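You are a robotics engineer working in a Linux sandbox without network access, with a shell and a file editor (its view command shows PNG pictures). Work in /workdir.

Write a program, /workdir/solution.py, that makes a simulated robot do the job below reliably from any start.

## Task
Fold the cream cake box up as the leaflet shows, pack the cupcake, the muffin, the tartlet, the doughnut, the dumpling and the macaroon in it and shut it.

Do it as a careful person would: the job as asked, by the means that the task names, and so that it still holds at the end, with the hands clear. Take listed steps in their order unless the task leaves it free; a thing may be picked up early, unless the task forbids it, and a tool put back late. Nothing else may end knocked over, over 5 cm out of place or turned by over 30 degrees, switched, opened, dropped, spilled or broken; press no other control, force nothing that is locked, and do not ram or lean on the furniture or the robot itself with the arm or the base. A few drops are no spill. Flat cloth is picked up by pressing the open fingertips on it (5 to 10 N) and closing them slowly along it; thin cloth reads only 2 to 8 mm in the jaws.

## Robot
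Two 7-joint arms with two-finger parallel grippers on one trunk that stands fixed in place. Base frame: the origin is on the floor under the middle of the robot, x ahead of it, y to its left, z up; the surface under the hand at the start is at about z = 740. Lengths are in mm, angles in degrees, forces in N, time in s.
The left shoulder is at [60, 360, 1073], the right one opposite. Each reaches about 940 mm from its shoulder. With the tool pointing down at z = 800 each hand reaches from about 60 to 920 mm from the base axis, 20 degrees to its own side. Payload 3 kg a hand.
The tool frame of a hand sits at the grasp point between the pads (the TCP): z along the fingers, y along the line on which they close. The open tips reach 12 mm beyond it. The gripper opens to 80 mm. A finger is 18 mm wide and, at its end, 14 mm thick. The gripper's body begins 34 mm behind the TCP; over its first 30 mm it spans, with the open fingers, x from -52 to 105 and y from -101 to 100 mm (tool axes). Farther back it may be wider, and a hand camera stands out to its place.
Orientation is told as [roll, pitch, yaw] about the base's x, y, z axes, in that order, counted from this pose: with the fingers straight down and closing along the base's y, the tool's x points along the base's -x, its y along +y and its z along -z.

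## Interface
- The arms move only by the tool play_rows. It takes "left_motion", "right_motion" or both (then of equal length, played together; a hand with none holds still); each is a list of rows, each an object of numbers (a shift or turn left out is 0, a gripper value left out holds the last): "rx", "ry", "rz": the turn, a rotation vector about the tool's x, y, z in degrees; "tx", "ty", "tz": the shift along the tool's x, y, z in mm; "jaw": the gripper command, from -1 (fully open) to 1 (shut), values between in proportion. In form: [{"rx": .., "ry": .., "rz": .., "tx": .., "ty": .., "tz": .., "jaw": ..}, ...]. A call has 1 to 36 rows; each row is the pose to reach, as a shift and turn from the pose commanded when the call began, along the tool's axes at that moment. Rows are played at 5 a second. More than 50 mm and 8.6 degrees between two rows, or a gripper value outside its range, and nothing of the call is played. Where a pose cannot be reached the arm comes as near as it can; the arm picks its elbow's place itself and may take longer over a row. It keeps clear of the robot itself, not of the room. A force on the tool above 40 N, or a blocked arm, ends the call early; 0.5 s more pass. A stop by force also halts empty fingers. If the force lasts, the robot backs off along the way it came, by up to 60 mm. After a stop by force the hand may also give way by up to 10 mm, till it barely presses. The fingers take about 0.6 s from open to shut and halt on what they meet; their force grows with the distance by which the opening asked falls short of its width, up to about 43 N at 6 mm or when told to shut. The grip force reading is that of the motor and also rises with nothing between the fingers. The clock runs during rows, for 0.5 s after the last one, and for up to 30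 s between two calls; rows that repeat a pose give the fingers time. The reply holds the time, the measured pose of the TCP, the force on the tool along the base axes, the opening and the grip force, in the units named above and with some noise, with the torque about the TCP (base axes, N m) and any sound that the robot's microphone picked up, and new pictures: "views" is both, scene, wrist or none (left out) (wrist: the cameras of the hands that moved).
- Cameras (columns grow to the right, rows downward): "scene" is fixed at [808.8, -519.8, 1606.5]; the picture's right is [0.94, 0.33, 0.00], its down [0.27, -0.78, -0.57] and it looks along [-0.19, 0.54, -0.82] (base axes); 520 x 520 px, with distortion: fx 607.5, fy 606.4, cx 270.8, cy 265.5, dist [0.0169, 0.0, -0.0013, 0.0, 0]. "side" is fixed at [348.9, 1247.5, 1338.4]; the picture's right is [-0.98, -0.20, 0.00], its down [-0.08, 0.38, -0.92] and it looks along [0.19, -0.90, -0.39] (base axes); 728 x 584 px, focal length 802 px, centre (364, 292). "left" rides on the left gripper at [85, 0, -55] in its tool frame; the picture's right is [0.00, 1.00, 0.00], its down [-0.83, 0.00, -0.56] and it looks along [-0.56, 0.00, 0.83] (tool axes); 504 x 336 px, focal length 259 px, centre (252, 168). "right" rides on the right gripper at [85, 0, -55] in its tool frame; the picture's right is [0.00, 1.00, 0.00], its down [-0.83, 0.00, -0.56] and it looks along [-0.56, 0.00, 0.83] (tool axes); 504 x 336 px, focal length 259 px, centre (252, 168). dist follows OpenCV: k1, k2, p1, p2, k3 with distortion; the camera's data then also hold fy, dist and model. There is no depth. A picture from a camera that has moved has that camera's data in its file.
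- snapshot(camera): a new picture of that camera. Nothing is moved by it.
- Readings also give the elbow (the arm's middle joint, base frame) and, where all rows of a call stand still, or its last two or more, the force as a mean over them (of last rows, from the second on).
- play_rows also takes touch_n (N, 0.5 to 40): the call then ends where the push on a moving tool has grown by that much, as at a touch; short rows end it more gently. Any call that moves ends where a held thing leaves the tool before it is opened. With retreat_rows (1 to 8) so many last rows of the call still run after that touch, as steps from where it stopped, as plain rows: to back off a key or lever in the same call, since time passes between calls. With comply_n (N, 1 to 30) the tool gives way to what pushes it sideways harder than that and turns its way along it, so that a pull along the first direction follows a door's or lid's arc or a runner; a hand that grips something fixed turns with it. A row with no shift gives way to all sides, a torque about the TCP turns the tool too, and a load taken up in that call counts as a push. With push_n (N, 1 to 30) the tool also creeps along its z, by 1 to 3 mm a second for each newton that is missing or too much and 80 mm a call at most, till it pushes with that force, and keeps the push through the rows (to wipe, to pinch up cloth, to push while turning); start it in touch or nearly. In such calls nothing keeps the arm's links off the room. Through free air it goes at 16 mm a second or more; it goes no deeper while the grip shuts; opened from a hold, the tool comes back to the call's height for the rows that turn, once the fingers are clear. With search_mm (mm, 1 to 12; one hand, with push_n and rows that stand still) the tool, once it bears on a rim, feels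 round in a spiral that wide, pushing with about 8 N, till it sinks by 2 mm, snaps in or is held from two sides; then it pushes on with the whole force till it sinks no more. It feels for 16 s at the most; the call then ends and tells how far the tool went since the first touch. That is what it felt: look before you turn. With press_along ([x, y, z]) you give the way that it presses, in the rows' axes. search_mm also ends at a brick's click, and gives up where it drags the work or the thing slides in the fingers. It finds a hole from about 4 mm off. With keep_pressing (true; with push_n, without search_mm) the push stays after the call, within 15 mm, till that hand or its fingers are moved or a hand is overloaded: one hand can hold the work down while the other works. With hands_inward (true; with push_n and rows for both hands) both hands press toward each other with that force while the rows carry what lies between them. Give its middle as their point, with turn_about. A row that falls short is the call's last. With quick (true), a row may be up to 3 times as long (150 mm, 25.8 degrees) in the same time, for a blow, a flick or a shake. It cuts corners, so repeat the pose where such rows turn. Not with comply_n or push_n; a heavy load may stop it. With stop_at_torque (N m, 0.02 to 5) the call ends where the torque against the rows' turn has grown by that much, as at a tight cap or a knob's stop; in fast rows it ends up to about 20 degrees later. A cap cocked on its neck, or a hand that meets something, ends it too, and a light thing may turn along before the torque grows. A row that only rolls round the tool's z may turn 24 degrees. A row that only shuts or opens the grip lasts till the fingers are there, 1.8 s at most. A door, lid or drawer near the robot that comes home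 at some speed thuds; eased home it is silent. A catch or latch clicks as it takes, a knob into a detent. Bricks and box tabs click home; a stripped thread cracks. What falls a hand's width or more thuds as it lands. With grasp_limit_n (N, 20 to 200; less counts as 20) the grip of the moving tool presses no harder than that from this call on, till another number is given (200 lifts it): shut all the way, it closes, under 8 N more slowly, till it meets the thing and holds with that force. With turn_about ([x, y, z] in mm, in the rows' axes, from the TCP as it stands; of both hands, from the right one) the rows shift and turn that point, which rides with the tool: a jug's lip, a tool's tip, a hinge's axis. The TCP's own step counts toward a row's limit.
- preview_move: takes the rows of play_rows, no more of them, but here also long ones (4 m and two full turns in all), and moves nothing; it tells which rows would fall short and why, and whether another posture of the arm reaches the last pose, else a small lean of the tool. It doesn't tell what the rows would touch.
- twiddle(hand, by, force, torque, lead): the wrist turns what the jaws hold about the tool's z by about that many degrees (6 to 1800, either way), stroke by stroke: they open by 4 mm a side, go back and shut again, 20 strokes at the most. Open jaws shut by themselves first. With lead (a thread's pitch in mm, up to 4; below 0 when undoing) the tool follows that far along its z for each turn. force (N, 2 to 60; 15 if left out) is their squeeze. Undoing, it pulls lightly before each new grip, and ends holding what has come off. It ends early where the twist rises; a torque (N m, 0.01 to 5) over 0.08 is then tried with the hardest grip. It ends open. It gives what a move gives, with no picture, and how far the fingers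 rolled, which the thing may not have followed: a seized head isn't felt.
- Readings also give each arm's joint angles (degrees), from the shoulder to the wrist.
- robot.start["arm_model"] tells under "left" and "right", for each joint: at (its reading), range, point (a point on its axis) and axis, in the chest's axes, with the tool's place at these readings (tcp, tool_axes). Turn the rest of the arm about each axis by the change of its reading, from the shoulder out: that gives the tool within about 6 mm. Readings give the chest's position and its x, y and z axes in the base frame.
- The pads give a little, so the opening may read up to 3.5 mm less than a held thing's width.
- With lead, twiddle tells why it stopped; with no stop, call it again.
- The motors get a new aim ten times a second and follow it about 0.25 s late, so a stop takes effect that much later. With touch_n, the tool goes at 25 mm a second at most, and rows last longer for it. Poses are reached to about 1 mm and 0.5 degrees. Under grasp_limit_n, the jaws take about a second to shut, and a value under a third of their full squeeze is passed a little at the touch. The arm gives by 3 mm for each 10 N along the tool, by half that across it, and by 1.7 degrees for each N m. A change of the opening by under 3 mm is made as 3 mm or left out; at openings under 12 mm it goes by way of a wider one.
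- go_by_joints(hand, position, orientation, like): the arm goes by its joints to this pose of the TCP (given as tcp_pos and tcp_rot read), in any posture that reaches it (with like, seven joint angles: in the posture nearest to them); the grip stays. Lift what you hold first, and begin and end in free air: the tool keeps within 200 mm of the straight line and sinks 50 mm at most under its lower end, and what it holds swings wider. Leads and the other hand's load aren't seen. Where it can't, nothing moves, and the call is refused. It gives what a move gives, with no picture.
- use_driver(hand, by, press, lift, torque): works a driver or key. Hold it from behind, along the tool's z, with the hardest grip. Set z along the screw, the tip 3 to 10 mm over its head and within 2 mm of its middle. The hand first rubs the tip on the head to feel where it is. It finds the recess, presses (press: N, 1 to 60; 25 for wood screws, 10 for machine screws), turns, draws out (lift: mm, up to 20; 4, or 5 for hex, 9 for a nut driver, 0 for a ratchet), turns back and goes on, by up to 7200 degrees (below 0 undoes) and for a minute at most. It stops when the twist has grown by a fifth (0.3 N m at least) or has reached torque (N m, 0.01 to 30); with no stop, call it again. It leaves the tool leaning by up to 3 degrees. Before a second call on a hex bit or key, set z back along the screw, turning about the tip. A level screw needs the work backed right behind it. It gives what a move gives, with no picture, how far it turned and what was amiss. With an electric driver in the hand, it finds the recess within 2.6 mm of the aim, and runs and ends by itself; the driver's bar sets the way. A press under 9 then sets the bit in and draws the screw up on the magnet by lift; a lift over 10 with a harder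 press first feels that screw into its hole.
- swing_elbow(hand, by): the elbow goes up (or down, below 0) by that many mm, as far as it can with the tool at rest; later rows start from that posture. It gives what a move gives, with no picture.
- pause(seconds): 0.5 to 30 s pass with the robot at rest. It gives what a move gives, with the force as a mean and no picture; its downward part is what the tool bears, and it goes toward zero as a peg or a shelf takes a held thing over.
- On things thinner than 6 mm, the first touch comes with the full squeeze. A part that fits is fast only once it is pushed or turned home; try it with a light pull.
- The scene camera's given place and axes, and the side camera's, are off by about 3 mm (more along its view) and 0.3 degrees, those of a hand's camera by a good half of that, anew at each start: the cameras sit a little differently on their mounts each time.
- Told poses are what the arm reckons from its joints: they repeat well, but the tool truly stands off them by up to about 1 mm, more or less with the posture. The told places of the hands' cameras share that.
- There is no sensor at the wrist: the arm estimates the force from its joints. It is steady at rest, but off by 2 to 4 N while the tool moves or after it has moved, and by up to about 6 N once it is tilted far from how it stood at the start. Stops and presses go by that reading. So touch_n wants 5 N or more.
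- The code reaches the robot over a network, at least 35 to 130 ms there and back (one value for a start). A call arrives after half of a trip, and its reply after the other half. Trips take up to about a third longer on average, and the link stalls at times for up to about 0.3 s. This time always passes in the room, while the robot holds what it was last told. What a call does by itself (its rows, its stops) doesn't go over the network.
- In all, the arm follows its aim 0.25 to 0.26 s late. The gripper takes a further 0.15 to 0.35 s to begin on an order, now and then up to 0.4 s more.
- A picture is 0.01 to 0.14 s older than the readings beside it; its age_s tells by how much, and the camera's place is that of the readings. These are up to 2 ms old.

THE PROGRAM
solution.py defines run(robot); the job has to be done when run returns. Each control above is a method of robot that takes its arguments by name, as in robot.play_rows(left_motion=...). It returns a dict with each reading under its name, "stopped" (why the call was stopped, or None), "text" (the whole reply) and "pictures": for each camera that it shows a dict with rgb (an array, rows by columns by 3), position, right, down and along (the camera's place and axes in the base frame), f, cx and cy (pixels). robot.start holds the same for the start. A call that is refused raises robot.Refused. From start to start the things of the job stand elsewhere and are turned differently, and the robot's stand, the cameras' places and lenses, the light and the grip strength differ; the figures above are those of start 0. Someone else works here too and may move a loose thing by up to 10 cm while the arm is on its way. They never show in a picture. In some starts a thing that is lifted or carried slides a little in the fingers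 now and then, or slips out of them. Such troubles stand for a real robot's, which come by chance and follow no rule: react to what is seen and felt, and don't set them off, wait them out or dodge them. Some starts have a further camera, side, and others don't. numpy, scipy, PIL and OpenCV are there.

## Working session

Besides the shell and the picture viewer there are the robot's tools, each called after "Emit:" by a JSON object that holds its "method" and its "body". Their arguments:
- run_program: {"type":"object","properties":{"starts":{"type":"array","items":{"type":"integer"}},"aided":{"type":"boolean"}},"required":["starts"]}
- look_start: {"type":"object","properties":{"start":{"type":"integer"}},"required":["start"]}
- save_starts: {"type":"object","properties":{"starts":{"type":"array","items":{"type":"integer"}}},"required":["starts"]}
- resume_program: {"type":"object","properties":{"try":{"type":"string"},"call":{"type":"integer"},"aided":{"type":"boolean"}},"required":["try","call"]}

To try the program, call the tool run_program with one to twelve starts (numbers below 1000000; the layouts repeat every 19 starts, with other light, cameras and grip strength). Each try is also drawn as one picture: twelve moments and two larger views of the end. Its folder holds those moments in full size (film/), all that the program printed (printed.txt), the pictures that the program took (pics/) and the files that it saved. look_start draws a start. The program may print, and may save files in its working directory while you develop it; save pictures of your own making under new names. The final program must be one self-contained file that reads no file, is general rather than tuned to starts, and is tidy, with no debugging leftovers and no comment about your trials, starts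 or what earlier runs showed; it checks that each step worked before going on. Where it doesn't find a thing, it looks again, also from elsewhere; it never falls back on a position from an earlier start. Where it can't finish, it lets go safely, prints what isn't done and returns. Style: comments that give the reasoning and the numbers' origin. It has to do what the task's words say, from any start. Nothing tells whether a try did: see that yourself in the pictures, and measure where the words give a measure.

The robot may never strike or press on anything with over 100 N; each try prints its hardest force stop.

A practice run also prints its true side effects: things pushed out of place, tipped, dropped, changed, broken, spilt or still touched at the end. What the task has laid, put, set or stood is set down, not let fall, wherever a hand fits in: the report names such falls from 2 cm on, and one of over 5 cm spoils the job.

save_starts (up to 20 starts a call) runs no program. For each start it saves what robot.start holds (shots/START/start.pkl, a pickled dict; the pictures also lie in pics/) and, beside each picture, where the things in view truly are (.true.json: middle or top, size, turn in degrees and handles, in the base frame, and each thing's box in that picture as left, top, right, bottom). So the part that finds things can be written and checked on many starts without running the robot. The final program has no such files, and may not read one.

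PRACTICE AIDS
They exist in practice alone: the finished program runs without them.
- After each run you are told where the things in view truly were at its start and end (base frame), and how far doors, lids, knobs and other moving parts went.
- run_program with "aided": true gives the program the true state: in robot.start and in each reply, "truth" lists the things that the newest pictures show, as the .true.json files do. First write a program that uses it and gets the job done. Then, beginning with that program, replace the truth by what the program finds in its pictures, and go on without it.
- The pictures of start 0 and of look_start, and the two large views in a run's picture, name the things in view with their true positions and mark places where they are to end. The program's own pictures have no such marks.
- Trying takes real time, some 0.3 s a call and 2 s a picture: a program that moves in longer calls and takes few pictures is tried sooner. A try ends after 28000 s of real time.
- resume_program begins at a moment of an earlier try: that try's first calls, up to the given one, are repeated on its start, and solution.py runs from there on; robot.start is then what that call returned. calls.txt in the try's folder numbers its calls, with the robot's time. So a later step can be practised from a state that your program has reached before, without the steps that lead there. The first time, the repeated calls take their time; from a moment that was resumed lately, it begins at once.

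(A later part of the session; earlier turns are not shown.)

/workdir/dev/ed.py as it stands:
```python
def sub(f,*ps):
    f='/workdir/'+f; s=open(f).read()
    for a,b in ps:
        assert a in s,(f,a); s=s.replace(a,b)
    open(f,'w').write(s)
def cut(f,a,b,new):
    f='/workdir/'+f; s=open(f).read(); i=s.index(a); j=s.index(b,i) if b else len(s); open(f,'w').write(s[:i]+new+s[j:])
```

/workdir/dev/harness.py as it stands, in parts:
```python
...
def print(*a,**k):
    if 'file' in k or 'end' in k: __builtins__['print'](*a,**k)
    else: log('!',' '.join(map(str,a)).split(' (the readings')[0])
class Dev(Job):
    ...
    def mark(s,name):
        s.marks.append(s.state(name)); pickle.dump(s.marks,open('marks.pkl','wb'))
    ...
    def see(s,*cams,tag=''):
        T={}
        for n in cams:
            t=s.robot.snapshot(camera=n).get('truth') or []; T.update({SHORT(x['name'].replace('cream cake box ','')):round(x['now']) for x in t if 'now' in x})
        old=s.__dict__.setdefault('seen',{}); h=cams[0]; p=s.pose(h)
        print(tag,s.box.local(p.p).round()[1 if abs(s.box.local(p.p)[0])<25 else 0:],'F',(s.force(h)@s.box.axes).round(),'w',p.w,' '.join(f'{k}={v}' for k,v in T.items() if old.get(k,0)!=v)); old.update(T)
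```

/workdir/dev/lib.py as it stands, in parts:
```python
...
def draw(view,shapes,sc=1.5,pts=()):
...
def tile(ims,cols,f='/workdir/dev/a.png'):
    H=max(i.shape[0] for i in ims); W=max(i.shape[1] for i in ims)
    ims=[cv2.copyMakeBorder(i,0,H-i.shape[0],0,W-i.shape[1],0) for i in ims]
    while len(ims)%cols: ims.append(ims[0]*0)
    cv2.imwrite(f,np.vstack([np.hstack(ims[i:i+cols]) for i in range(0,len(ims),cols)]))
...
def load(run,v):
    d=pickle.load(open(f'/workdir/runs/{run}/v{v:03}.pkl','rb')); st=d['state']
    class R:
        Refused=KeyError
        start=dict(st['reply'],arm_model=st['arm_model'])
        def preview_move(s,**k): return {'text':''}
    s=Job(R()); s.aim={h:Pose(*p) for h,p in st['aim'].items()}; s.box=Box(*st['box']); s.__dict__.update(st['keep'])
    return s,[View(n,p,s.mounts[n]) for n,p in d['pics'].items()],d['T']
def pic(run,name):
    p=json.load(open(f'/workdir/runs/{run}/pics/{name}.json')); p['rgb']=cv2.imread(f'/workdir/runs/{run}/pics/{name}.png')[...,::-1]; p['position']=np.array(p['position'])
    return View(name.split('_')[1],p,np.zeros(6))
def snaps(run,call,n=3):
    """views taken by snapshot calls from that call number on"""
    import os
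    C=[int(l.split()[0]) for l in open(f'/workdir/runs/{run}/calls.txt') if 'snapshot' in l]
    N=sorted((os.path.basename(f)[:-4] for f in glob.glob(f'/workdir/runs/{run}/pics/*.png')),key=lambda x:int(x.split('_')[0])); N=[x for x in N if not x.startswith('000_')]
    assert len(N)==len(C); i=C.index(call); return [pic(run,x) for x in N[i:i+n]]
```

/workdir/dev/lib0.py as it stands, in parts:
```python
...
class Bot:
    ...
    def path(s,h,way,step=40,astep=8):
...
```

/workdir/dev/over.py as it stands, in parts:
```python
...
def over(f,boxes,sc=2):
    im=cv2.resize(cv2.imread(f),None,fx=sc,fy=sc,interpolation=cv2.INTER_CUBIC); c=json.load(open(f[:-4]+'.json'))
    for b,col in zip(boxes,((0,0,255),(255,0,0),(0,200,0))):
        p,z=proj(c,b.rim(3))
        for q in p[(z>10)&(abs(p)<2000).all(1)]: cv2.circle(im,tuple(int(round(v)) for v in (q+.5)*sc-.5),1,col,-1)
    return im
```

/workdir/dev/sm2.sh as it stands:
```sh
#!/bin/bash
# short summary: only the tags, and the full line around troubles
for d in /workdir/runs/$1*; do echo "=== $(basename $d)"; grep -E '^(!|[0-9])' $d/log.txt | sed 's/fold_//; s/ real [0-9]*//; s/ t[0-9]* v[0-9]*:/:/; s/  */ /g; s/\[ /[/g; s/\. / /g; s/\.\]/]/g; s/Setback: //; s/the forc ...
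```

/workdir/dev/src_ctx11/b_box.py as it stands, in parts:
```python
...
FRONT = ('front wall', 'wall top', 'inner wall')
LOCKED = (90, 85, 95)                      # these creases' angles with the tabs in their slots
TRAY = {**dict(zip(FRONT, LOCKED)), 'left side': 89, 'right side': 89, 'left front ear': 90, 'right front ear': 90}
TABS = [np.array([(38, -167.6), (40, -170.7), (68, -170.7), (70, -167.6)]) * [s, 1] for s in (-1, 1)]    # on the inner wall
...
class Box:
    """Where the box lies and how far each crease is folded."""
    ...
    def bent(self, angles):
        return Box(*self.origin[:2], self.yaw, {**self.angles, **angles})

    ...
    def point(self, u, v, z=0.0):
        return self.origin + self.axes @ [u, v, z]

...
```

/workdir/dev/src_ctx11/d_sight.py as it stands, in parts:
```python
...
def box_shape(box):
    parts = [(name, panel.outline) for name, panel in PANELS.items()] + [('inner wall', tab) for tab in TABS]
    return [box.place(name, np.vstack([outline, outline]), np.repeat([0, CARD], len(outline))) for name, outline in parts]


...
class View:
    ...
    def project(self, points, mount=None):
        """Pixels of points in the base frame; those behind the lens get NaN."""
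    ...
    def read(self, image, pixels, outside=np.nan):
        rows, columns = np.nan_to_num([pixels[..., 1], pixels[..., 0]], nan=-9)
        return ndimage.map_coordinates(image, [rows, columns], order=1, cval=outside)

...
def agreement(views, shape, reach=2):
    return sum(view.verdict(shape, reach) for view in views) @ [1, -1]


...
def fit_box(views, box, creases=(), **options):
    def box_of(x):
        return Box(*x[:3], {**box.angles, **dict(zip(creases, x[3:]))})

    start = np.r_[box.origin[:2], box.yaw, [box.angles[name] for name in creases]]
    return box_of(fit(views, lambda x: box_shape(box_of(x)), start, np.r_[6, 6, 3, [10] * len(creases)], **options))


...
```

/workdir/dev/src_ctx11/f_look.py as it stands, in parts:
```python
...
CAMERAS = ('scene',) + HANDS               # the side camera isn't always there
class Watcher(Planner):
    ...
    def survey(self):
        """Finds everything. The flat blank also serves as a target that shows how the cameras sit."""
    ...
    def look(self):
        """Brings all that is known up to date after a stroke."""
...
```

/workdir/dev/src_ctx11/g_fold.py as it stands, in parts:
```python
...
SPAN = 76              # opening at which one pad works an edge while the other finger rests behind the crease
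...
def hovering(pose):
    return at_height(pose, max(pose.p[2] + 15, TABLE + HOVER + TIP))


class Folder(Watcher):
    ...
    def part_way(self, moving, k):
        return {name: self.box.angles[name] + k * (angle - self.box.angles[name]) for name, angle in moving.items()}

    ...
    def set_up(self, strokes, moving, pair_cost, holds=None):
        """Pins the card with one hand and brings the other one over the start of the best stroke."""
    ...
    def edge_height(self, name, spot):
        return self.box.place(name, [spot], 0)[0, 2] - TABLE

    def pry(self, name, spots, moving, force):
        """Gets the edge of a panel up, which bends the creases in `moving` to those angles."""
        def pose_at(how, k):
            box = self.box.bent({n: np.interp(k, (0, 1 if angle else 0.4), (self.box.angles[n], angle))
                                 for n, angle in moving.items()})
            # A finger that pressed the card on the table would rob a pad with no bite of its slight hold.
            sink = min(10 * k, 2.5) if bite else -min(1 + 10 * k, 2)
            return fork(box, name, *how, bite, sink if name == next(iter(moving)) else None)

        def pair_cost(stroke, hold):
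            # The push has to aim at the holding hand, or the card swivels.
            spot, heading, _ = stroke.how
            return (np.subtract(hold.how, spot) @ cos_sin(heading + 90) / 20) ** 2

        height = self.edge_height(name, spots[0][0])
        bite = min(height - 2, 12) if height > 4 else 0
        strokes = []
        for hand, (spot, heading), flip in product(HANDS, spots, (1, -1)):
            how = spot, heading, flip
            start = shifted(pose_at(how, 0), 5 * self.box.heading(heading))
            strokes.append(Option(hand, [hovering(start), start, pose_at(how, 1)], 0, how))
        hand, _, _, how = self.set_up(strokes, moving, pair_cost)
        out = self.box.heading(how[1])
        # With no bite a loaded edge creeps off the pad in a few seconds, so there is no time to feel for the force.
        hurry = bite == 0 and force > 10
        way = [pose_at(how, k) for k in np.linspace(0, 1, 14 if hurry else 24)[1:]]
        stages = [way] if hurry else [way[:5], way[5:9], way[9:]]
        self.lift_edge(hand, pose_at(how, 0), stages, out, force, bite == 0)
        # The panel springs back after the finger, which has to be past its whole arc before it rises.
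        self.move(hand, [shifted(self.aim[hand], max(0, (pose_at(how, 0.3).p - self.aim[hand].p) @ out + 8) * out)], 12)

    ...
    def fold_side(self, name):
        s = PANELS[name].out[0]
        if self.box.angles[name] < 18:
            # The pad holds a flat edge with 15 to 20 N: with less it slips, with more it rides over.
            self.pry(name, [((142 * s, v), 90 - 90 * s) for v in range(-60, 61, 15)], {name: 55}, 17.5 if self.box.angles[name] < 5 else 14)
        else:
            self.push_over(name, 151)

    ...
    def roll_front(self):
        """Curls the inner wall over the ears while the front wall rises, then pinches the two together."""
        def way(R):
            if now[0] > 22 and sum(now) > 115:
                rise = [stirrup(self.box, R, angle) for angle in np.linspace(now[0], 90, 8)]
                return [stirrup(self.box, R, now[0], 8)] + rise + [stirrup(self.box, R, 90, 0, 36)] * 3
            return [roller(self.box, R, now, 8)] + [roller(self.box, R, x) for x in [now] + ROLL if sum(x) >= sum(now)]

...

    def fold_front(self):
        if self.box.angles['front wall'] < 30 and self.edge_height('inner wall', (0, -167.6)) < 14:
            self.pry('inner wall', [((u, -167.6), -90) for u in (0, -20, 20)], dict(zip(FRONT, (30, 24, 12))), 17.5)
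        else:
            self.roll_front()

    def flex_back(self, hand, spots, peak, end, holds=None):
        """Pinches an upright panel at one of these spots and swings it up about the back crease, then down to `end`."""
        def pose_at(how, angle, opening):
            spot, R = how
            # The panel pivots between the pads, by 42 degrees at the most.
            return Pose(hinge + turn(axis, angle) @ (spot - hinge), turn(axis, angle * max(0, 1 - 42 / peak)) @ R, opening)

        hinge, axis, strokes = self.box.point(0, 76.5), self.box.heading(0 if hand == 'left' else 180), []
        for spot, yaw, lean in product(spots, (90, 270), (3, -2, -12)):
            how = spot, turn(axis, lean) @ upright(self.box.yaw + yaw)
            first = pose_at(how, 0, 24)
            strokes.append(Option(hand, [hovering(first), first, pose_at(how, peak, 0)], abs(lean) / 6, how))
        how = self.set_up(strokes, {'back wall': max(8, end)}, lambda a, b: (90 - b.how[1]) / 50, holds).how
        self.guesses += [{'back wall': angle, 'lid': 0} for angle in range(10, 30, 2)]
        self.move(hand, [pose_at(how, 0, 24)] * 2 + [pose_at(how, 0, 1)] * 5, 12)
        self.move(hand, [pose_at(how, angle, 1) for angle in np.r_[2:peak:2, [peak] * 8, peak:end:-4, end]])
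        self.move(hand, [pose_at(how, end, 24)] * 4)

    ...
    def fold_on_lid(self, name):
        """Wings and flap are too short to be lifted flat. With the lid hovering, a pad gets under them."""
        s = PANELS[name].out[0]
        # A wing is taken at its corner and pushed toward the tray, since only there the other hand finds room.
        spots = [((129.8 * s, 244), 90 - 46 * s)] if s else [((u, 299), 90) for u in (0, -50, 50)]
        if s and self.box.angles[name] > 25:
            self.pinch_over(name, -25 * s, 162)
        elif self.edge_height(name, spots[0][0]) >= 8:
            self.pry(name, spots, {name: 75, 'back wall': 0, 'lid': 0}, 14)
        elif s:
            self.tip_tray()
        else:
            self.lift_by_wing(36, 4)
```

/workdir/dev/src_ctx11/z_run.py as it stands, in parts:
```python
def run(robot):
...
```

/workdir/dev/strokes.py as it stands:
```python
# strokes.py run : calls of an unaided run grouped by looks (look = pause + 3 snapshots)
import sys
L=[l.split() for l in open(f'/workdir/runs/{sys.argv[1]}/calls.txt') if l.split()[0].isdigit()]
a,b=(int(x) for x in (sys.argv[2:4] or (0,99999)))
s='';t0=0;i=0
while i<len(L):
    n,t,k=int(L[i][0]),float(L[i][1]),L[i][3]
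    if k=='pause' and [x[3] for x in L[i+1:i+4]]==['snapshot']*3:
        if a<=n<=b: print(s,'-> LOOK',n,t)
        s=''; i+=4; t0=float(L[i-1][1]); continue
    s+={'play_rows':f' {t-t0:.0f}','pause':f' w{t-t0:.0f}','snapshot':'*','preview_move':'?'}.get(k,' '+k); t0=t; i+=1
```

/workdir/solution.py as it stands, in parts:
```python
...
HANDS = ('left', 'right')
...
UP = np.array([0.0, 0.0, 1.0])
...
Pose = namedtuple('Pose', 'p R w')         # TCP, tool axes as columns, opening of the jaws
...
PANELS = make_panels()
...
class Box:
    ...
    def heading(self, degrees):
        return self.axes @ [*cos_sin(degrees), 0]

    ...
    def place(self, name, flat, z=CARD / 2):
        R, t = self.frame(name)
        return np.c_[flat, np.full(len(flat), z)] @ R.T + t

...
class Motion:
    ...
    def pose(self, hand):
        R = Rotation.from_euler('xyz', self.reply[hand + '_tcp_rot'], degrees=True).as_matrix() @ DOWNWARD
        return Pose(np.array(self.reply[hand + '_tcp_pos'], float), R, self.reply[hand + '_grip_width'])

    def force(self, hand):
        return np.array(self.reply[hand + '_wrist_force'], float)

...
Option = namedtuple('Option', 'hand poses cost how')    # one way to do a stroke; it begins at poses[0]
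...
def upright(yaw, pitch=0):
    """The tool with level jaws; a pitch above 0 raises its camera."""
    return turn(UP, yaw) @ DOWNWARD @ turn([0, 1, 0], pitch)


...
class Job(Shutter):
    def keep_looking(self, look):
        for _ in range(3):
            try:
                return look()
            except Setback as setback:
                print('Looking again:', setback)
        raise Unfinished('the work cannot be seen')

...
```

```bash
cd /workdir && cat >> dev/lib.py <<'E'
def looks(run):
    L=[l.split() for l in open(f'/workdir/runs/{run}/calls.txt') if l.split()[0].isdigit()]
    return [int(L[i][0]) for i in range(len(L)) if L[i][3]=='pause' and [x[3] for x in L[i+1:i+4]]==['snapshot']*3]
def surveyed(run):
    """a Job that has done its survey on the pictures of an unaided run; j.at(call) feeds it a later look"""
    n=int(run.split('start')[1]); st=pickle.load(open(f'/workdir/shots/{n%19}/start.pkl','rb'))
    st['pictures']={c:pic(run,'000_'+c).picture for c in CAMERAS}
    class R:
        Refused=KeyError; start=st
        def preview_move(s,**k): return {'text':''}
    class J(Job):
        def look_from(s,g):
            V=snaps(run,s.queue.pop(0)+1) if s.queue else s.V
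            for v in V: v.mount=s.mounts[v.name]
            s.V=V; return list(V)
        def at(s,call,guesses=()):
            s.queue=[call]; s.guesses=list(guesses); s.look(); return s.V
    j=J(R()); j.queue=looks(run)[:2]; j.survey(); return j
E
python3 - <<'E'
exec(open('/workdir/dev/lib.py').read())
r='134_start212'
j=surveyed(r); print(j.box.origin,j.box.yaw)
j.box=Box(622,118,-12,{**Box(0,0,0).angles,**TRAY,'left back ear':80,'right back ear':80,'left lid wing':86,'back wall':6})
def go(c,moving):
    V=j.at(c,[j.part_way(moving,k) for k in np.linspace(.08,1,12)]); print(c,j.box.origin,round(j.box.yaw,1),{k:round(v,1) for k,v in j.box.angles.items() if 'lid' in k or 'back w' in k}); return V
go(481,{'right lid wing':75,'back wall':0,'lid':0})
V=go(503,{'right lid wing':162,'back wall':0})
for a in range(66,100,3): print(a,[round(agreement([v],box_shape(j.box.bent({'right lid wing':a})))) for v in V],end='; ')
ims=[]
for v in V:
    m=v.project(j.box.point(60,200,20)); im=draw(v,[box_shape(j.box)],3); x,y=int(max(0,m[0]*3-250)),int(max(0,m[1]*3-250)); ims.append(im[y:y+500,x:x+500])
tile(ims,3)
E
```

```text
[700.3 169.3 740. ] -16.41747477547861
481 [625.2 116.3 740. ] -12.7 {'back wall': np.float64(2.5), 'lid': np.float64(-0.9), 'lid flap': 0.0, 'left lid wing': 86, 'right lid wing': np.float64(42.5)}
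503 [624.7 116.7 740. ] -12.2 {'back wall': np.float64(3.4), 'lid': np.float64(-0.9), 'lid flap': 0.0, 'left lid wing': 86, 'right lid wing': np.float64(85.3)}
66 [190, 239, 199]; 69 [196, 240, 202]; 72 [205, 242, 204]; 75 [213, 243, 207]; 78 [216, 253, 220]; 81 [218, 296, 234]; 84 [218, 310, 241]; 87 [217, 308, 239]; 90 [215, 283, 232]; 93 [205, 278, 224]; 96 [203, 275, 218]; 99 [203, 273, 216]; 
```

View /workdir/dev/a.png

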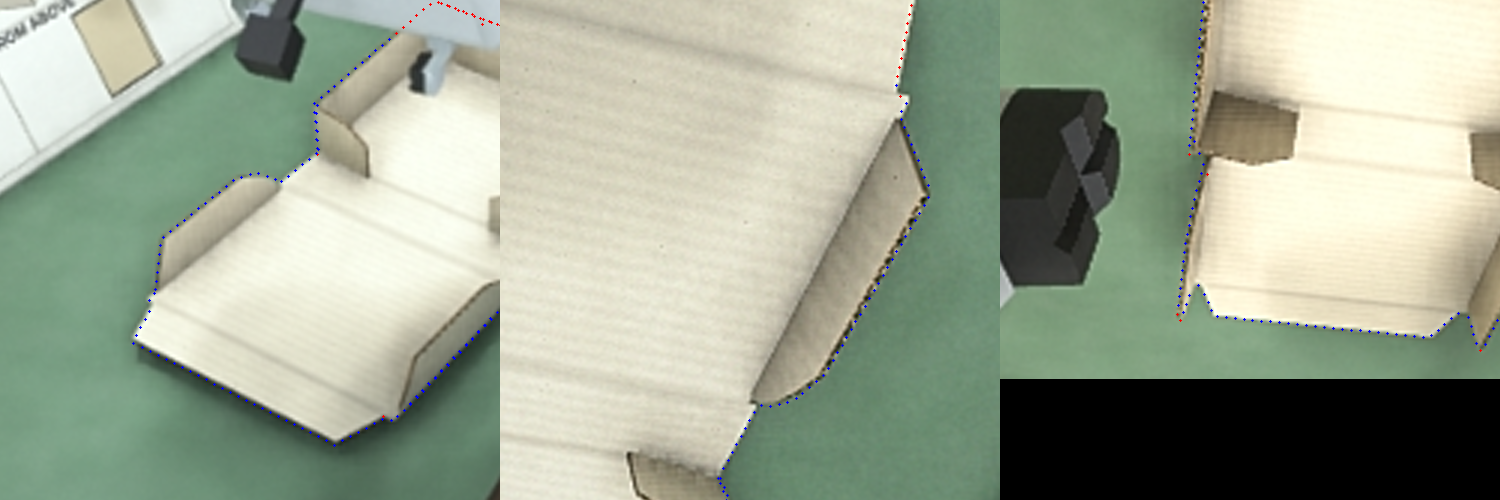

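```bash
cd /workdir && cat > /tmp/w.py <<'E'
exec(open('/workdir/dev/lib.py').read())
r='134_start212'
j=surveyed(r)
j.box=Box(624.7,116.7,-12.2,{**Box(0,0,0).angles,**TRAY,'left back ear':80,'right back ear':80,'left lid wing':86,'right lid wing':85,'back wall':3})
def go(c,moving,extra=[]):
    V=j.at(c,[j.part_way(moving,k) for k in np.linspace(.08,1,12)]+extra); b=fit_box(V,j.box,['left lid wing','right lid wing','back wall','lid','left side','right side']); print(c,j.box.origin,round(j.box.yaw,1),{k:round(float(v),1) for k,v in b.angles.items() if 'lid' in k or 'back w' in k or 'side' in k}); return V
go(529,{'lid flap':75,'back wall':0,'lid':0})
go(550,{'back wall':22},[{'back wall': angle, 'lid': 0} for angle in range(10, 30, 2)])
E=[{'back wall': back, 'lid': lid} for back in (35, 45, 55) for lid in (5, 15, 25)]
go(572,{'back wall':88,'lid':7},E)
go(607,{}); go(818,{}); go(840,{'back wall':88,'lid':39},E)
G=[{'back wall': back, 'lid': lid, 'lid flap': flap} for back in (45, 58, 70, 88) for lid, flap in ((20, 45), (35, 45), (45, 65), (58, 65), (75, 75), (92, 88))]
for c in (859,878,898): go(c,{},G)
E
python3 /tmp/w.py
```

```text
529 [624.9 117.4 740. ] -12.3 {'back wall': 2.9, 'lid': -1.1, 'lid flap': 50.2, 'left side': 90.4, 'left lid wing': 86.8, 'right side': 88.4, 'right lid wing': 83.7}
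550 [624.6 118.1 740. ] -12.0 {'back wall': 18.3, 'lid': -0.5, 'lid flap': 50.2, 'left side': 89.2, 'left lid wing': 87.1, 'right side': 88.3, 'right lid wing': 79.7}
572 [624.7 117.9 740. ] -12.0 {'back wall': 36.2, 'lid': 3.3, 'lid flap': 50.2, 'left side': 89.0, 'left lid wing': 86.6, 'right side': 89.0, 'right lid wing': 80.5}
607 [624.9 118.  740. ] -12.0 {'back wall': 36.6, 'lid': 2.9, 'lid flap': 50.2, 'left side': 88.9, 'left lid wing': 86.4, 'right side': 88.2, 'right lid wing': 79.7}
818 [624.6 118.  740. ] -12.0 {'back wall': 36.2, 'lid': 3.4, 'lid flap': 50.2, 'left side': 88.9, 'left lid wing': 86.5, 'right side': 88.4, 'right lid wing': 80.0}
840 [624.4 117.5 740. ] -12.1 {'back wall': 44.9, 'lid': 23.3, 'lid flap': 50.2, 'left side': 88.7, 'left lid wing': 86.9, 'right side': 89.0, 'right lid wing': 80.9}
859 [611.5  53.  740. ] -12.7 {'back wall': 45.2, 'lid': 25.3, 'lid flap': 50.3, 'left side': 88.0, 'left lid wing': 86.7, 'right side': 89.2, 'right lid wing': 78.0}
878 [597.5  -7.6 740. ] -13.1 {'back wall': 44.4, 'lid': 27.0, 'lid flap': 49.5, 'left side': 86.5, 'left lid wing': 85.8, 'right side': 89.4, 'right lid wing': 76.9}
898 [584.9 -70.1 740. ] -13.6 {'back wall': 46.0, 'lid': 25.4, 'lid flap': 50.9, 'left side': 88.5, 'left lid wing': 86.1, 'right side': 89.1, 'right lid wing': 75.8}
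```

```bash
cd /workdir && python3 dev/strokes.py 134_start209 260 400;python3 dev/strokes.py 134_start221 260 400; cat > /tmp/w.py <<'E'
exec(open('/workdir/dev/lib.py').read())
for r,p in (('134_start209',(547,170,-12)),('134_start221',(458,236,2))):
    j=surveyed(r)
    j.box=Box(*p,{**Box(0,0,0).angles,'left side':83,'right side':83,'left front ear':73,'right front ear':73,'left back ear':80,'right back ear':80})
    for c in looks(r)[-9:-3]:
        try:
            V=j.at(c,[j.part_way(dict(zip(FRONT,(30,24,12))),k) for k in np.linspace(.08,1,12)]+[dict(zip(FRONT,x)) for x in product((0,10,20),(20,40,60),(0,15))]); print(c,j.box.origin,round(j.box.yaw,1),[round(j.box.angles[k]) for k in FRONT],round(j.edge_height('inner wall',(0,-167.6)),1))
        except Setback as e: print(c,e)
E
python3 /tmp/w.py
```

```text
?? 3 3? 3 1** 2 6 w5 1 2? 3 3 -> LOOK 278 460.9
?? 3 4? 3 1** 2 6 w5 1 2? 4 3 -> LOOK 299 499.3
?? 3 3? 3 1** 3 2 2 1 3 w4 2 1 2? 4 4 -> LOOK 324 542.8
?? 4 3? 3 1** 3 1 2 2 1 1 1 1 1 1 1 3 w4 3 1 2? 4 4 -> LOOK 356 596.1
?? 3 3? 3 1** 1 4 2 2 1 1 1 1 1 1 1 1 1 1 2 3 4 3 2 4 1 2? 3 4 -> LOOK 394 661.3
?? 3 4? 3 1** 2 6 w5 1 2? 5 3 -> LOOK 266 505.8
?? 4 4? 3 1** 3 2 1 1 3 w4 2 1 2? 4 4 -> LOOK 291 550.1
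?? 3 4? 3 1** 3 1 2 2 1 1 1 1 1 1 3 w4 3 2 2? 4 4 -> LOOK 322 603.3
?? 3 4? 3 1** 1 4 2 2 1 1 1 1 1 1 1 1 1 1 2 3 4 3 2 4 1 2? 3 4 -> LOOK 360 668.6
?? 3 4? 3 1** 1 4 2 1 2 1 1 1 1 1 1 1 1 1 2 3 4 3 2 4 1 2? 3 4 -> LOOK 398 733.6
278 [556.3 188.1 740. ] -10.5 [4, -5, -3] -0.2
299 [556.6 188.1 740. ] -10.5 [4, -8, 0] 0.1
324 [555.  185.2 740. ] -10.5 [5, -5, 1] 4.3
356 [551.2 182.8 740. ] -11.8 [6, 44, -14] 33.9
394 [549.2 174.7 740. ] -11.8 [6, 45, 6] 45.4
432 [547.1 168.4 740. ] -11.8 [9, 25, 28] 48.0
245 [461.8 249.9 740. ] 2.6 [5, -7, -3] 0.7
266 [461.5 249.9 740. ] 2.6 [5, -6, -2] 0.5
291 [459.9 248.9 740. ] 2.2 [7, -4, -1] 6.8
322 [457.6 247.2 740. ] 0.7 [9, 21, 14] 39.9
360 [458.2 236.5 740. ] 1.3 [11, 11, 40] 47.6
398 [456.6 236.4 740. ] 2.1 [2, 61, -3] 44.3
```

```bash
cd /workdir && python3 - <<'E'
import sys; sys.path.insert(0,'dev')
from ed import *
sub('src/g_fold.py',
("def pry(self, name, spots, moving, force):","def pry(self, name, spots, moving):"),
("sink if name == next(iter(moving)) else None)","sink if single else None)"),
("""        height = self.edge_height(name, spots[0][0])
""","""        single = name == next(iter(moving))     # else other creases lie between the panel and the floor
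        height = self.edge_height(name, spots[0][0])
"""),
("""        # With no bite a loaded edge creeps off the pad in a few seconds, so there is no time to feel for the force.
        hurry = bite == 0 and force > 10
""","""        # The pad holds a flat edge with 15 to 20 N: with less it slips, with more it rides over. Even so the edge
        # creeps off in a few seconds. Nor is the force kept up on a row of creases, whose outer ones it would curl.
        hurry = bite == 0 or not single
"""),
("stages, out, force, bite == 0)","stages, out, 17.5 if hurry else 14, bite == 0)"),
("""            # The pad holds a flat edge with 15 to 20 N: with less it slips, with more it rides over.
            self.pry(name, [((142 * s, v), 90 - 90 * s) for v in range(-60, 61, 15)], {name: 55}, 17.5 if self.box.angles[name] < 5 else 14)
""","""            self.pry(name, [((142 * s, v), 90 - 90 * s) for v in range(-60, 61, 15)], {name: 55})
"""),
("{name: 75, 'back wall': 0, 'lid': 0}, 14)","{name: 75, 'back wall': 0, 'lid': 0})"),
)
cut('src/g_fold.py',"    def fold_front(self):","    def flex_back(",'''    def hoist_front(self):
        """Pulls the front wall up by the inner wall. Where that has risen alone, a push would only lay it over."""
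        def pose_at(R, angle, opening):
            corner = self.box.bent({'front wall': angle}).place('front wall', [(0, -119.6)])[0]
            return Pose(corner + 28 * UP + opening / 7 * self.box.heading(-90), R, opening)

        now, strokes = self.box.angles['front wall'], []
        for hand, yaw in product(HANDS, (0, 180)):
            first = pose_at(upright(self.box.yaw + yaw), now, SPAN)
            strokes.append(Option(hand, [hovering(first), first, pose_at(first.R, 66, 30)], 0, first.R))
        hand, _, _, R = self.set_up(strokes, dict(zip(FRONT, (66, 24, 0))), lambda a, b: abs(b.how[0]) / 30)
        self.move(hand, [pose_at(R, now, opening) for opening in np.r_[SPAN, SPAN:1:-10, 1, 1, 1]], 12)
        self.move(hand, [pose_at(R, angle, 1) for angle in np.r_[now:66:3, [66] * 10, 66:44:-4]] + [pose_at(R, 44, 50)] * 4)

    def fold_front(self):
        wall, top, inner = (self.box.angles[name] for name in FRONT)
        if wall < 22 and self.edge_height('inner wall', (0, -167.6)) < 14:
            self.pry('inner wall', [((u, -167.6), -90) for u in (0, -20, 20)], dict(zip(FRONT, (30, 24, 12))))
        elif wall < 22 and top + inner > wall + 15:
            self.hoist_front()
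        else:
            self.roll_front()

''')
E
cat > dev/re.py.tmp <<'E'
E
rm dev/re.py.tmp; cat > dev/again.py <<'E'
# again.py "run call x,y,yaw {angles} steps" ... : dev build that resumes unaided runs at a look's pause; the survey is redone offline
import base64,os
exec(open('/workdir/dev/lib.py').read())
src=''.join(open(f).read() for f in sorted(glob.glob('/workdir/src/[a-y]_*.py'))); A=[]
LONG={(''.join(w[0] for w in k.split()).upper() if ' ' in k else k):k for k in PANELS}
EARS=dict(LS=83,RS=83,LFE=73,RFE=73,LBE=80,RBE=80); LOCK=dict(EARS,LS=89,RS=89,LFE=90,RFE=90,FW=90,WT=85,IW=95)
for a in sys.argv[1:]:
    r,c,p,ang,steps=a.split(' ',4); f=f'/tmp/sv_{r}.pkl'
    if not os.path.exists(f):
        j=surveyed(r); pickle.dump(({k:getattr(j,k) for k in ('mounts','table','leaflet','loose','boxed','things')},j.robot.start['arm_model']),open(f,'wb'))
    keep,arm=pickle.load(open(f,'rb'))
    t=[float(l.split()[1]) for l in open(f'/workdir/runs/{r}/calls.txt') if l.split()[0]==c][0]
    A.append((dict(t=t,aim={},box=(*eval(p),{**Box(0,0,0).angles,**{LONG[k]:v for k,v in eval(ang).items()}}),keep=keep,holder=None,arm_model=arm),steps.split(';')))
s='\nimport pickle,base64\nALL=pickle.loads(base64.b64decode(%r))\n'%base64.b64encode(pickle.dumps(A))
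extra=open('/workdir/dev/extra.py').read() if os.path.exists('/workdir/dev/extra.py') else ''
open('/workdir/solution.py','w').write(src+s+open('/workdir/dev/harness.py').read()+extra+'''
def run(robot):
    global STATE
    STATE,steps=min(ALL,key=lambda a:abs(a[0]['t']-robot.start['time_s']))
    d=Dev(robot); d.aim={h:d.pose(h) for h in HANDS}; d.keep_looking(d.look); d.mark('again')
    for step in steps:
        try: eval(step,dict(globals(),d=d))
        except (Unfinished,Setback) as e: print('UNFINISHED',e)
''')
E
cat > dev/extra.py <<'E'

def watch(d,*cams):
    """splits every long move and prints the truth in between"""
    mv=d.move
    def move(h,way,step=45,**k):
        if d.holder is None or h==d.holder.hand: return mv(h,way,step,**k)
        for i in range(0,len(way),7):
            mv(h,way[i:i+7],step,**k); d.see(h,*cams)
    d.move=move
E
python3 dev/again.py "134_start209 356 551,183,-12 dict(EARS,FW=6,WT=35,IW=0) d.until(d.locked,'x',d.fold_front,tries=4)" "134_start221 291 460,249,2 dict(EARS,FW=7,WT=-4,IW=-1) d.until(d.locked,'x',d.fold_front,tries=4)" "134_start212 529 625,117,-12 dict(LOCK,LLW=86,RLW=85,LF=50,BW=2.9,lid=-1.1) watch(d,'scene');d.attempt(d.lift_by_wing,56,22);d.see('left','right')"
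```

```text
(no output)
```

Emit:
{"method": "resume_program", "body": {"try": "134_start209", "call": 356, "aided": true}}

```text
start 209: the program ran to its end; ended at 780 s after 103 calls; force stops 1, the hardest at 40 N; side effects: none; picture: runs/135_start209/film.png
truly, at the start (base frame, mm): cream cake box middle [572.0, 117.0, 741.0], turned 1.0 degrees; cupcake middle [590.0, -228.0, 754.0], turned -3.0 degrees; cream cake box inside top [572.0, 119.0, 743.0], turned 1.0 degrees; muffin middle [720.0, -254.0, 755.0], turned -153.0 degrees; tartlet middle [611.0, -96.0, 752.0], turned 5.0 degrees; doughnut middle [448.0, -168.0, 754.0], turned 89.0 degrees; dumpling middle [528.0, -154.0, 755.0], turned -11.0 degrees; macaroon middle [733.0, -76.0, 755.0], turned 81.0 degrees; cream cake box right side middle [693.0, 119.0, 741.0], turned to 0.0 degrees (shut 90.0, open 0.0); cream cake box right back ear middle [691.0, 217.0, 741.0], turned to 0.0 degrees (shut 90.0, open 0.0); cream cake box back wall middle [570.0, 215.0, 741.0], turned to -0.0 degrees (shut 90.0, open 0.0); cream cake box front wall middle [574.0, 19.0, 741.0], turned to -0.0 degrees (shut 90.0, open 0.0); cream cake box right front ear middle [695.0, 19.0, 741.0], turned to -0.0 degrees (shut 90.0, open 0.0); cream cake box wall top middle [575.0, -6.0, 741.0], turned to -0.0 degrees (shut 90.0, open 0.0); cream cake box right lid wing middle [679.0, 313.0, 741.0], turned to 0.0 degrees (shut 90.0, open 0.0); cream cake box lid middle [569.0, 308.0, 741.0], turned to 0.0 degrees (shut 90.0, open 0.0)
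truly, at the end (base frame, mm): cream cake box middle [553.0, 192.0, 742.0], turned -12.0 degrees; cupcake middle [590.0, -228.0, 754.0], turned -3.0 degrees; cream cake box inside top [553.0, 194.0, 743.0], turned -12.0 degrees; muffin middle [720.0, -254.0, 755.0], turned -153.0 degrees; tartlet middle [611.0, -96.0, 752.0], turned 5.0 degrees; doughnut middle [448.0, -168.0, 754.0], turned 89.0 degrees; dumpling middle [528.0, -154.0, 755.0], turned -11.0 degrees; macaroon middle [733.0, -76.0, 755.0], turned 81.0 degrees; cream cake box wall top middle [537.0, 120.0, 785.0], turned to 82.6 degrees (shut 90.0, open 0.0); cream cake box lid middle [592.0, 379.0, 742.0], turned to -0.0 degrees (shut 90.0, open 0.0); cream cake box lid flap middle [611.0, 466.0, 741.0], turned to 0.0 degrees (shut 90.0, open 0.0); cream cake box left lid wing middle [484.0, 405.0, 742.0], turned to 0.7 degrees (shut 90.0, open 0.0); cream cake box right front ear middle [608.0, 105.0, 763.0], turned to 89.5 degrees (shut 90.0, open 0.0); cream cake box front wall middle [537.0, 117.0, 763.0], turned to 89.4 degrees (shut 90.0, open 0.0); cream cake box inner wall middle [538.0, 124.0, 764.0], turned to 96.3 degrees (shut 90.0, open 0.0); cream cake box left back ear middle [495.0, 283.0, 763.0], turned to 80.3 degrees (shut 90.0, open 0.0)
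truly, parts that move: cream cake box right side turns from 90 (shut) to 0 (open) degrees: 0 at the start, 0 to 149.5 on the way, 89.9 at the end; cream cake box right back ear turns from 90 (shut) to 0 (open) degrees: 0 at the start, -39.8 to 140.6 on the way, 78.3 at the end; cream cake box back wall turns from 90 (shut) to 0 (open) degrees: -0 at the start, -0.2 to 1.7 on the way, -0 at the end; cream cake box front wall turns from 90 (shut) to 0 (open) degrees: -0 at the start, -0.1 to 91.4 on the way, 89.4 at the end; cream cake box right front ear turns from 90 (shut) to 0 (open) degrees: -0 at the start, -39.9 to 128.5 on the way, 89.5 at the end; cream cake box wall top turns from 90 (shut) to 0 (open) degrees: -0 at the start, -0 to 98.5 on the way, 82.6 at the end; cream cake box right lid wing turns from 90 (shut) to 0 (open) degrees: 0 at the start, 0 to 0.1 on the way, 0 at the end; cream cake box lid turns from 90 (shut) to 0 (open) degrees: 0 at the start, -0.1 to 0.1 on the way, -0 at the end
```

Emit:
{"method": "resume_program", "body": {"try": "134_start221", "call": 291, "aided": true}}

```text
start 221: the program ran to its end; ended at 661 s after 69 calls; force stops 1, the hardest at 43 N; side effects: none; picture: runs/136_start221/film.png
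truly, at the start (base frame, mm): cream cake box middle [446.0, 203.0, 741.0], turned 10.0 degrees; cupcake middle [546.0, -21.0, 754.0], turned -180.0 degrees; cream cake box inside top [446.0, 205.0, 743.0], turned 10.0 degrees; muffin middle [700.0, -76.0, 755.0], turned -105.0 degrees; tartlet middle [432.0, -41.0, 752.0], turned 107.0 degrees; doughnut middle [639.0, 24.0, 754.0], turned -96.0 degrees; dumpling middle [374.0, -175.0, 755.0], turned -96.0 degrees; macaroon middle [512.0, -107.0, 755.0], turned -8.0 degrees; leaflet middle [757.0, 306.0, 873.0], turned -88.0 degrees; cream cake box right side middle [565.0, 223.0, 741.0], turned to 0.0 degrees (shut 90.0, open 0.0); cream cake box right back ear middle [549.0, 319.0, 741.0], turned to 0.0 degrees (shut 90.0, open 0.0); cream cake box right front ear middle [582.0, 124.0, 741.0], turned to -0.0 degrees (shut 90.0, open 0.0); cream cake box back wall middle [430.0, 300.0, 741.0], turned to -0.0 degrees (shut 90.0, open 0.0); cream cake box right lid wing middle [523.0, 413.0, 741.0], turned to 0.0 degrees (shut 90.0, open 0.0); cream cake box front wall middle [463.0, 106.0, 741.0], turned to -0.0 degrees (shut 90.0, open 0.0); cream cake box wall top middle [467.0, 82.0, 741.0], turned to -0.0 degrees (shut 90.0, open 0.0)
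truly, at the end (base frame, mm): cream cake box middle [460.0, 249.0, 742.0], turned 2.0 degrees; cupcake middle [546.0, -21.0, 754.0], turned -180.0 degrees; cream cake box inside top [460.0, 250.0, 743.0], turned 2.0 degrees; muffin middle [700.0, -76.0, 755.0], turned -105.0 degrees; tartlet middle [432.0, -41.0, 752.0], turned 107.0 degrees; doughnut middle [639.0, 24.0, 754.0], turned -96.0 degrees; dumpling middle [374.0, -175.0, 755.0], turned -96.0 degrees; macaroon middle [512.0, -107.0, 755.0], turned -8.0 degrees; cream cake box wall top middle [462.0, 175.0, 785.0], turned to 86.9 degrees (shut 90.0, open 0.0); cream cake box lid middle [454.0, 440.0, 741.0], turned to 0.0 degrees (shut 90.0, open 0.0); cream cake box lid flap middle [452.0, 528.0, 742.0], turned to 0.0 degrees (shut 90.0, open 0.0); cream cake box front wall middle [462.0, 172.0, 763.0], turned to 89.3 degrees (shut 90.0, open 0.0); cream cake box inner wall middle [462.0, 179.0, 764.0], turned to 92.2 degrees (shut 90.0, open 0.0); cream cake box left front ear middle [390.0, 173.0, 763.0], turned to 89.6 degrees (shut 90.0, open 0.0); cream cake box right lid wing middle [565.0, 446.0, 742.0], turned to 0.3 degrees (shut 90.0, open 0.0); cream cake box right front ear middle [534.0, 177.0, 763.0], turned to 89.6 degrees (shut 90.0, open 0.0)
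truly, parts that move: cream cake box right side turns from 90 (shut) to 0 (open) degrees: 0 at the start, 0 to 154 on the way, 90.4 at the end; cream cake box right back ear turns from 90 (shut) to 0 (open) degrees: 0 at the start, -56.7 to 140.6 on the way, 80.5 at the end; cream cake box right front ear turns from 90 (shut) to 0 (open) degrees: -0 at the start, -56.7 to 127.6 on the way, 89.6 at the end; cream cake box back wall turns from 90 (shut) to 0 (open) degrees: -0 at the start, -0.2 to 1.1 on the way, -0 at the end; cream cake box right lid wing turns from 90 (shut) to 0 (open) degrees: 0 at the start, 0 to 0.3 on the way, 0.3 at the end; cream cake box front wall turns from 90 (shut) to 0 (open) degrees: -0 at the start, -0.1 to 90.6 on the way, 89.3 at the end; cream cake box wall top turns from 90 (shut) to 0 (open) degrees: -0 at the start, -0 to 98.5 on the way, 86.9 at the end; cream cake box left back ear turns from 90 (shut) to 0 (open) degrees: 0 at the start, -55.4 to 141.6 on the way, 77.7 at the end
```

Emit:
{"method": "resume_program", "body": {"try": "134_start212", "call": 529, "aided": true}}

```text
start 212: the program ran to its end; ended at 1082 s after 53 calls; force stops 0; side effects: none; picture: runs/137_start212/film.png
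truly, at the start (base frame, mm): cream cake box middle [700.0, 170.0, 741.0], turned -16.0 degrees; cupcake middle [646.0, -133.0, 754.0], turned 88.0 degrees; cream cake box inside top [700.0, 172.0, 743.0], turned -16.0 degrees; muffin middle [528.0, -93.0, 755.0], turned 71.0 degrees; tartlet middle [565.0, -221.0, 752.0], turned -165.0 degrees; doughnut middle [800.0, -245.0, 754.0], turned -129.0 degrees; dumpling middle [624.0, -60.0, 755.0], turned 104.0 degrees; macaroon middle [769.0, -102.0, 755.0], turned 109.0 degrees; cream cake box left front ear middle [556.0, 108.0, 741.0], turned to -0.0 degrees (shut 90.0, open 0.0); cream cake box left side middle [584.0, 204.0, 741.0], turned to 0.0 degrees (shut 90.0, open 0.0); cream cake box front wall middle [672.0, 76.0, 741.0], turned to -0.0 degrees (shut 90.0, open 0.0); cream cake box wall top middle [665.0, 52.0, 741.0], turned to -0.0 degrees (shut 90.0, open 0.0); cream cake box inner wall middle [658.0, 29.0, 741.0], turned to 0.0 degrees (shut 90.0, open 0.0); cream cake box left back ear middle [612.0, 298.0, 741.0], turned to 0.0 degrees (shut 90.0, open 0.0); cream cake box back wall middle [728.0, 264.0, 741.0], turned to -0.0 degrees (shut 90.0, open 0.0); cream cake box right front ear middle [787.0, 40.0, 741.0], turned to -0.0 degrees (shut 90.0, open 0.0)
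truly, at the end (base frame, mm): cream cake box middle [624.0, 117.0, 741.0], turned -12.0 degrees; cupcake middle [646.0, -133.0, 754.0], turned 88.0 degrees; cream cake box inside top [625.0, 119.0, 743.0], turned -12.0 degrees; muffin middle [528.0, -93.0, 755.0], turned 71.0 degrees; tartlet middle [565.0, -221.0, 752.0], turned -165.0 degrees; doughnut middle [800.0, -245.0, 754.0], turned -129.0 degrees; dumpling middle [624.0, -60.0, 755.0], turned 104.0 degrees; macaroon middle [769.0, -102.0, 755.0], turned 109.0 degrees; cream cake box lid flap middle [677.0, 370.0, 819.0], turned to 48.7 degrees (shut 90.0, open 0.0); cream cake box left lid wing middle [568.0, 315.0, 796.0], turned to 86.6 degrees (shut 90.0, open 0.0); cream cake box lid middle [662.0, 298.0, 780.0], turned to -0.5 degrees (shut 90.0, open 0.0); cream cake box wall top middle [609.0, 45.0, 785.0], turned to 80.2 degrees (shut 90.0, open 0.0); cream cake box right lid wing middle [756.0, 276.0, 796.0], turned to 81.9 degrees (shut 90.0, open 0.0); cream cake box right front ear middle [680.0, 31.0, 764.0], turned to 89.9 degrees (shut 90.0, open 0.0); cream cake box front wall middle [609.0, 42.0, 763.0], turned to 89.4 degrees (shut 90.0, open 0.0); cream cake box inner wall middle [610.0, 49.0, 765.0], turned to 98.7 degrees (shut 90.0, open 0.0)
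truly, parts that move: cream cake box left front ear turns from 90 (shut) to 0 (open) degrees: -0 at the start, -47.5 to 128.6 on the way, 89.6 at the end; cream cake box left side turns from 90 (shut) to 0 (open) degrees: 0 at the start, 0 to 153.4 on the way, 90.2 at the end; cream cake box front wall turns from 90 (shut) to 0 (open) degrees: -0 at the start, -0 to 90.8 on the way, 89.4 at the end; cream cake box wall top turns from 90 (shut) to 0 (open) degrees: -0 at the start, -0 to 98.5 on the way, 80.2 at the end; cream cake box inner wall turns from 90 (shut) to 0 (open) degrees: 0 at the start, -1.4 to 106 on the way, 98.7 at the end; cream cake box left back ear turns from 90 (shut) to 0 (open) degrees: 0 at the start, -47.9 to 141 on the way, 80.9 at the end; cream cake box back wall turns from 90 (shut) to 0 (open) degrees: -0 at the start, -0.5 to 20.5 on the way, 19.8 at the end; cream cake box right front ear turns from 90 (shut) to 0 (open) degrees: -0 at the start, -12 to 127 on the way, 89.9 at the end
```

```bash
cd /workdir && dev/sm2.sh 135 140; dev/sm2.sh 136 140; grep -E '^(!|[0-9]|  PAIR)' runs/137*/log.txt | cut -c1-160
```

```text
=== 135_start209
1 front : FW=17 WT=45 moved [-0 3 0]|! stop 12 (left hand): 40 N|2 front : moved [0 5 -0]|3 front : FW=28 WT=32 IW=17 ANG ERR {IW: (17, 1.3), WT: (32, 43.0)}|4 front : LOCKED
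=== 136_start221
1 front : FW=19 WT=3|2 front : LOCKED
  PAIR ('left', -90, -2) [-97. 219.  74.] hold ('right', 180, 0) (80, 0) 1.5 s cpu
!  [-97. 219.  40.] F [ 2. -1.  1.] w 2.4 RS=88 LLW=89 RFE=90 RBE=80 lid=-1 IW=99 LF=49 FW=89
!  [-97. 206.  72.] F [ 0.  3. -3.] w 2.4 LLW=90 lid=-4
!  [-97. 185. 101.] F [-0.  2. -3.] w 2.4 RBE=81 lid=1
!  [-97. 158. 123.] F [-2.  4. -2.] w 2.4 RBE=84 lid=3
!  [-98. 126. 139.] F [-3.  8. -1.] w 2.4 LLW=89 RBE=86 lid=5
!  [-98. 126. 139.] F [-3.  8. -1.] w 2.4 
!  [-97. 176. 108.] F [ 2. -2. -1.] w 2.4 RBE=81 lid=6
!  [-96. 193.  90.] F [ 1. -2.  1.] w 2.4 RBE=80 lid=4
!  [-97. 194.  90.] F [1. 1. 0.] w 24.2 LLW=87 lid=0 WT=80
1 lift_by_wing  t1080 v3: BW=20 real 84
!  [-41. 226. 235.] F [ 0. -1.  0.] w 79.9 RLW=82
```

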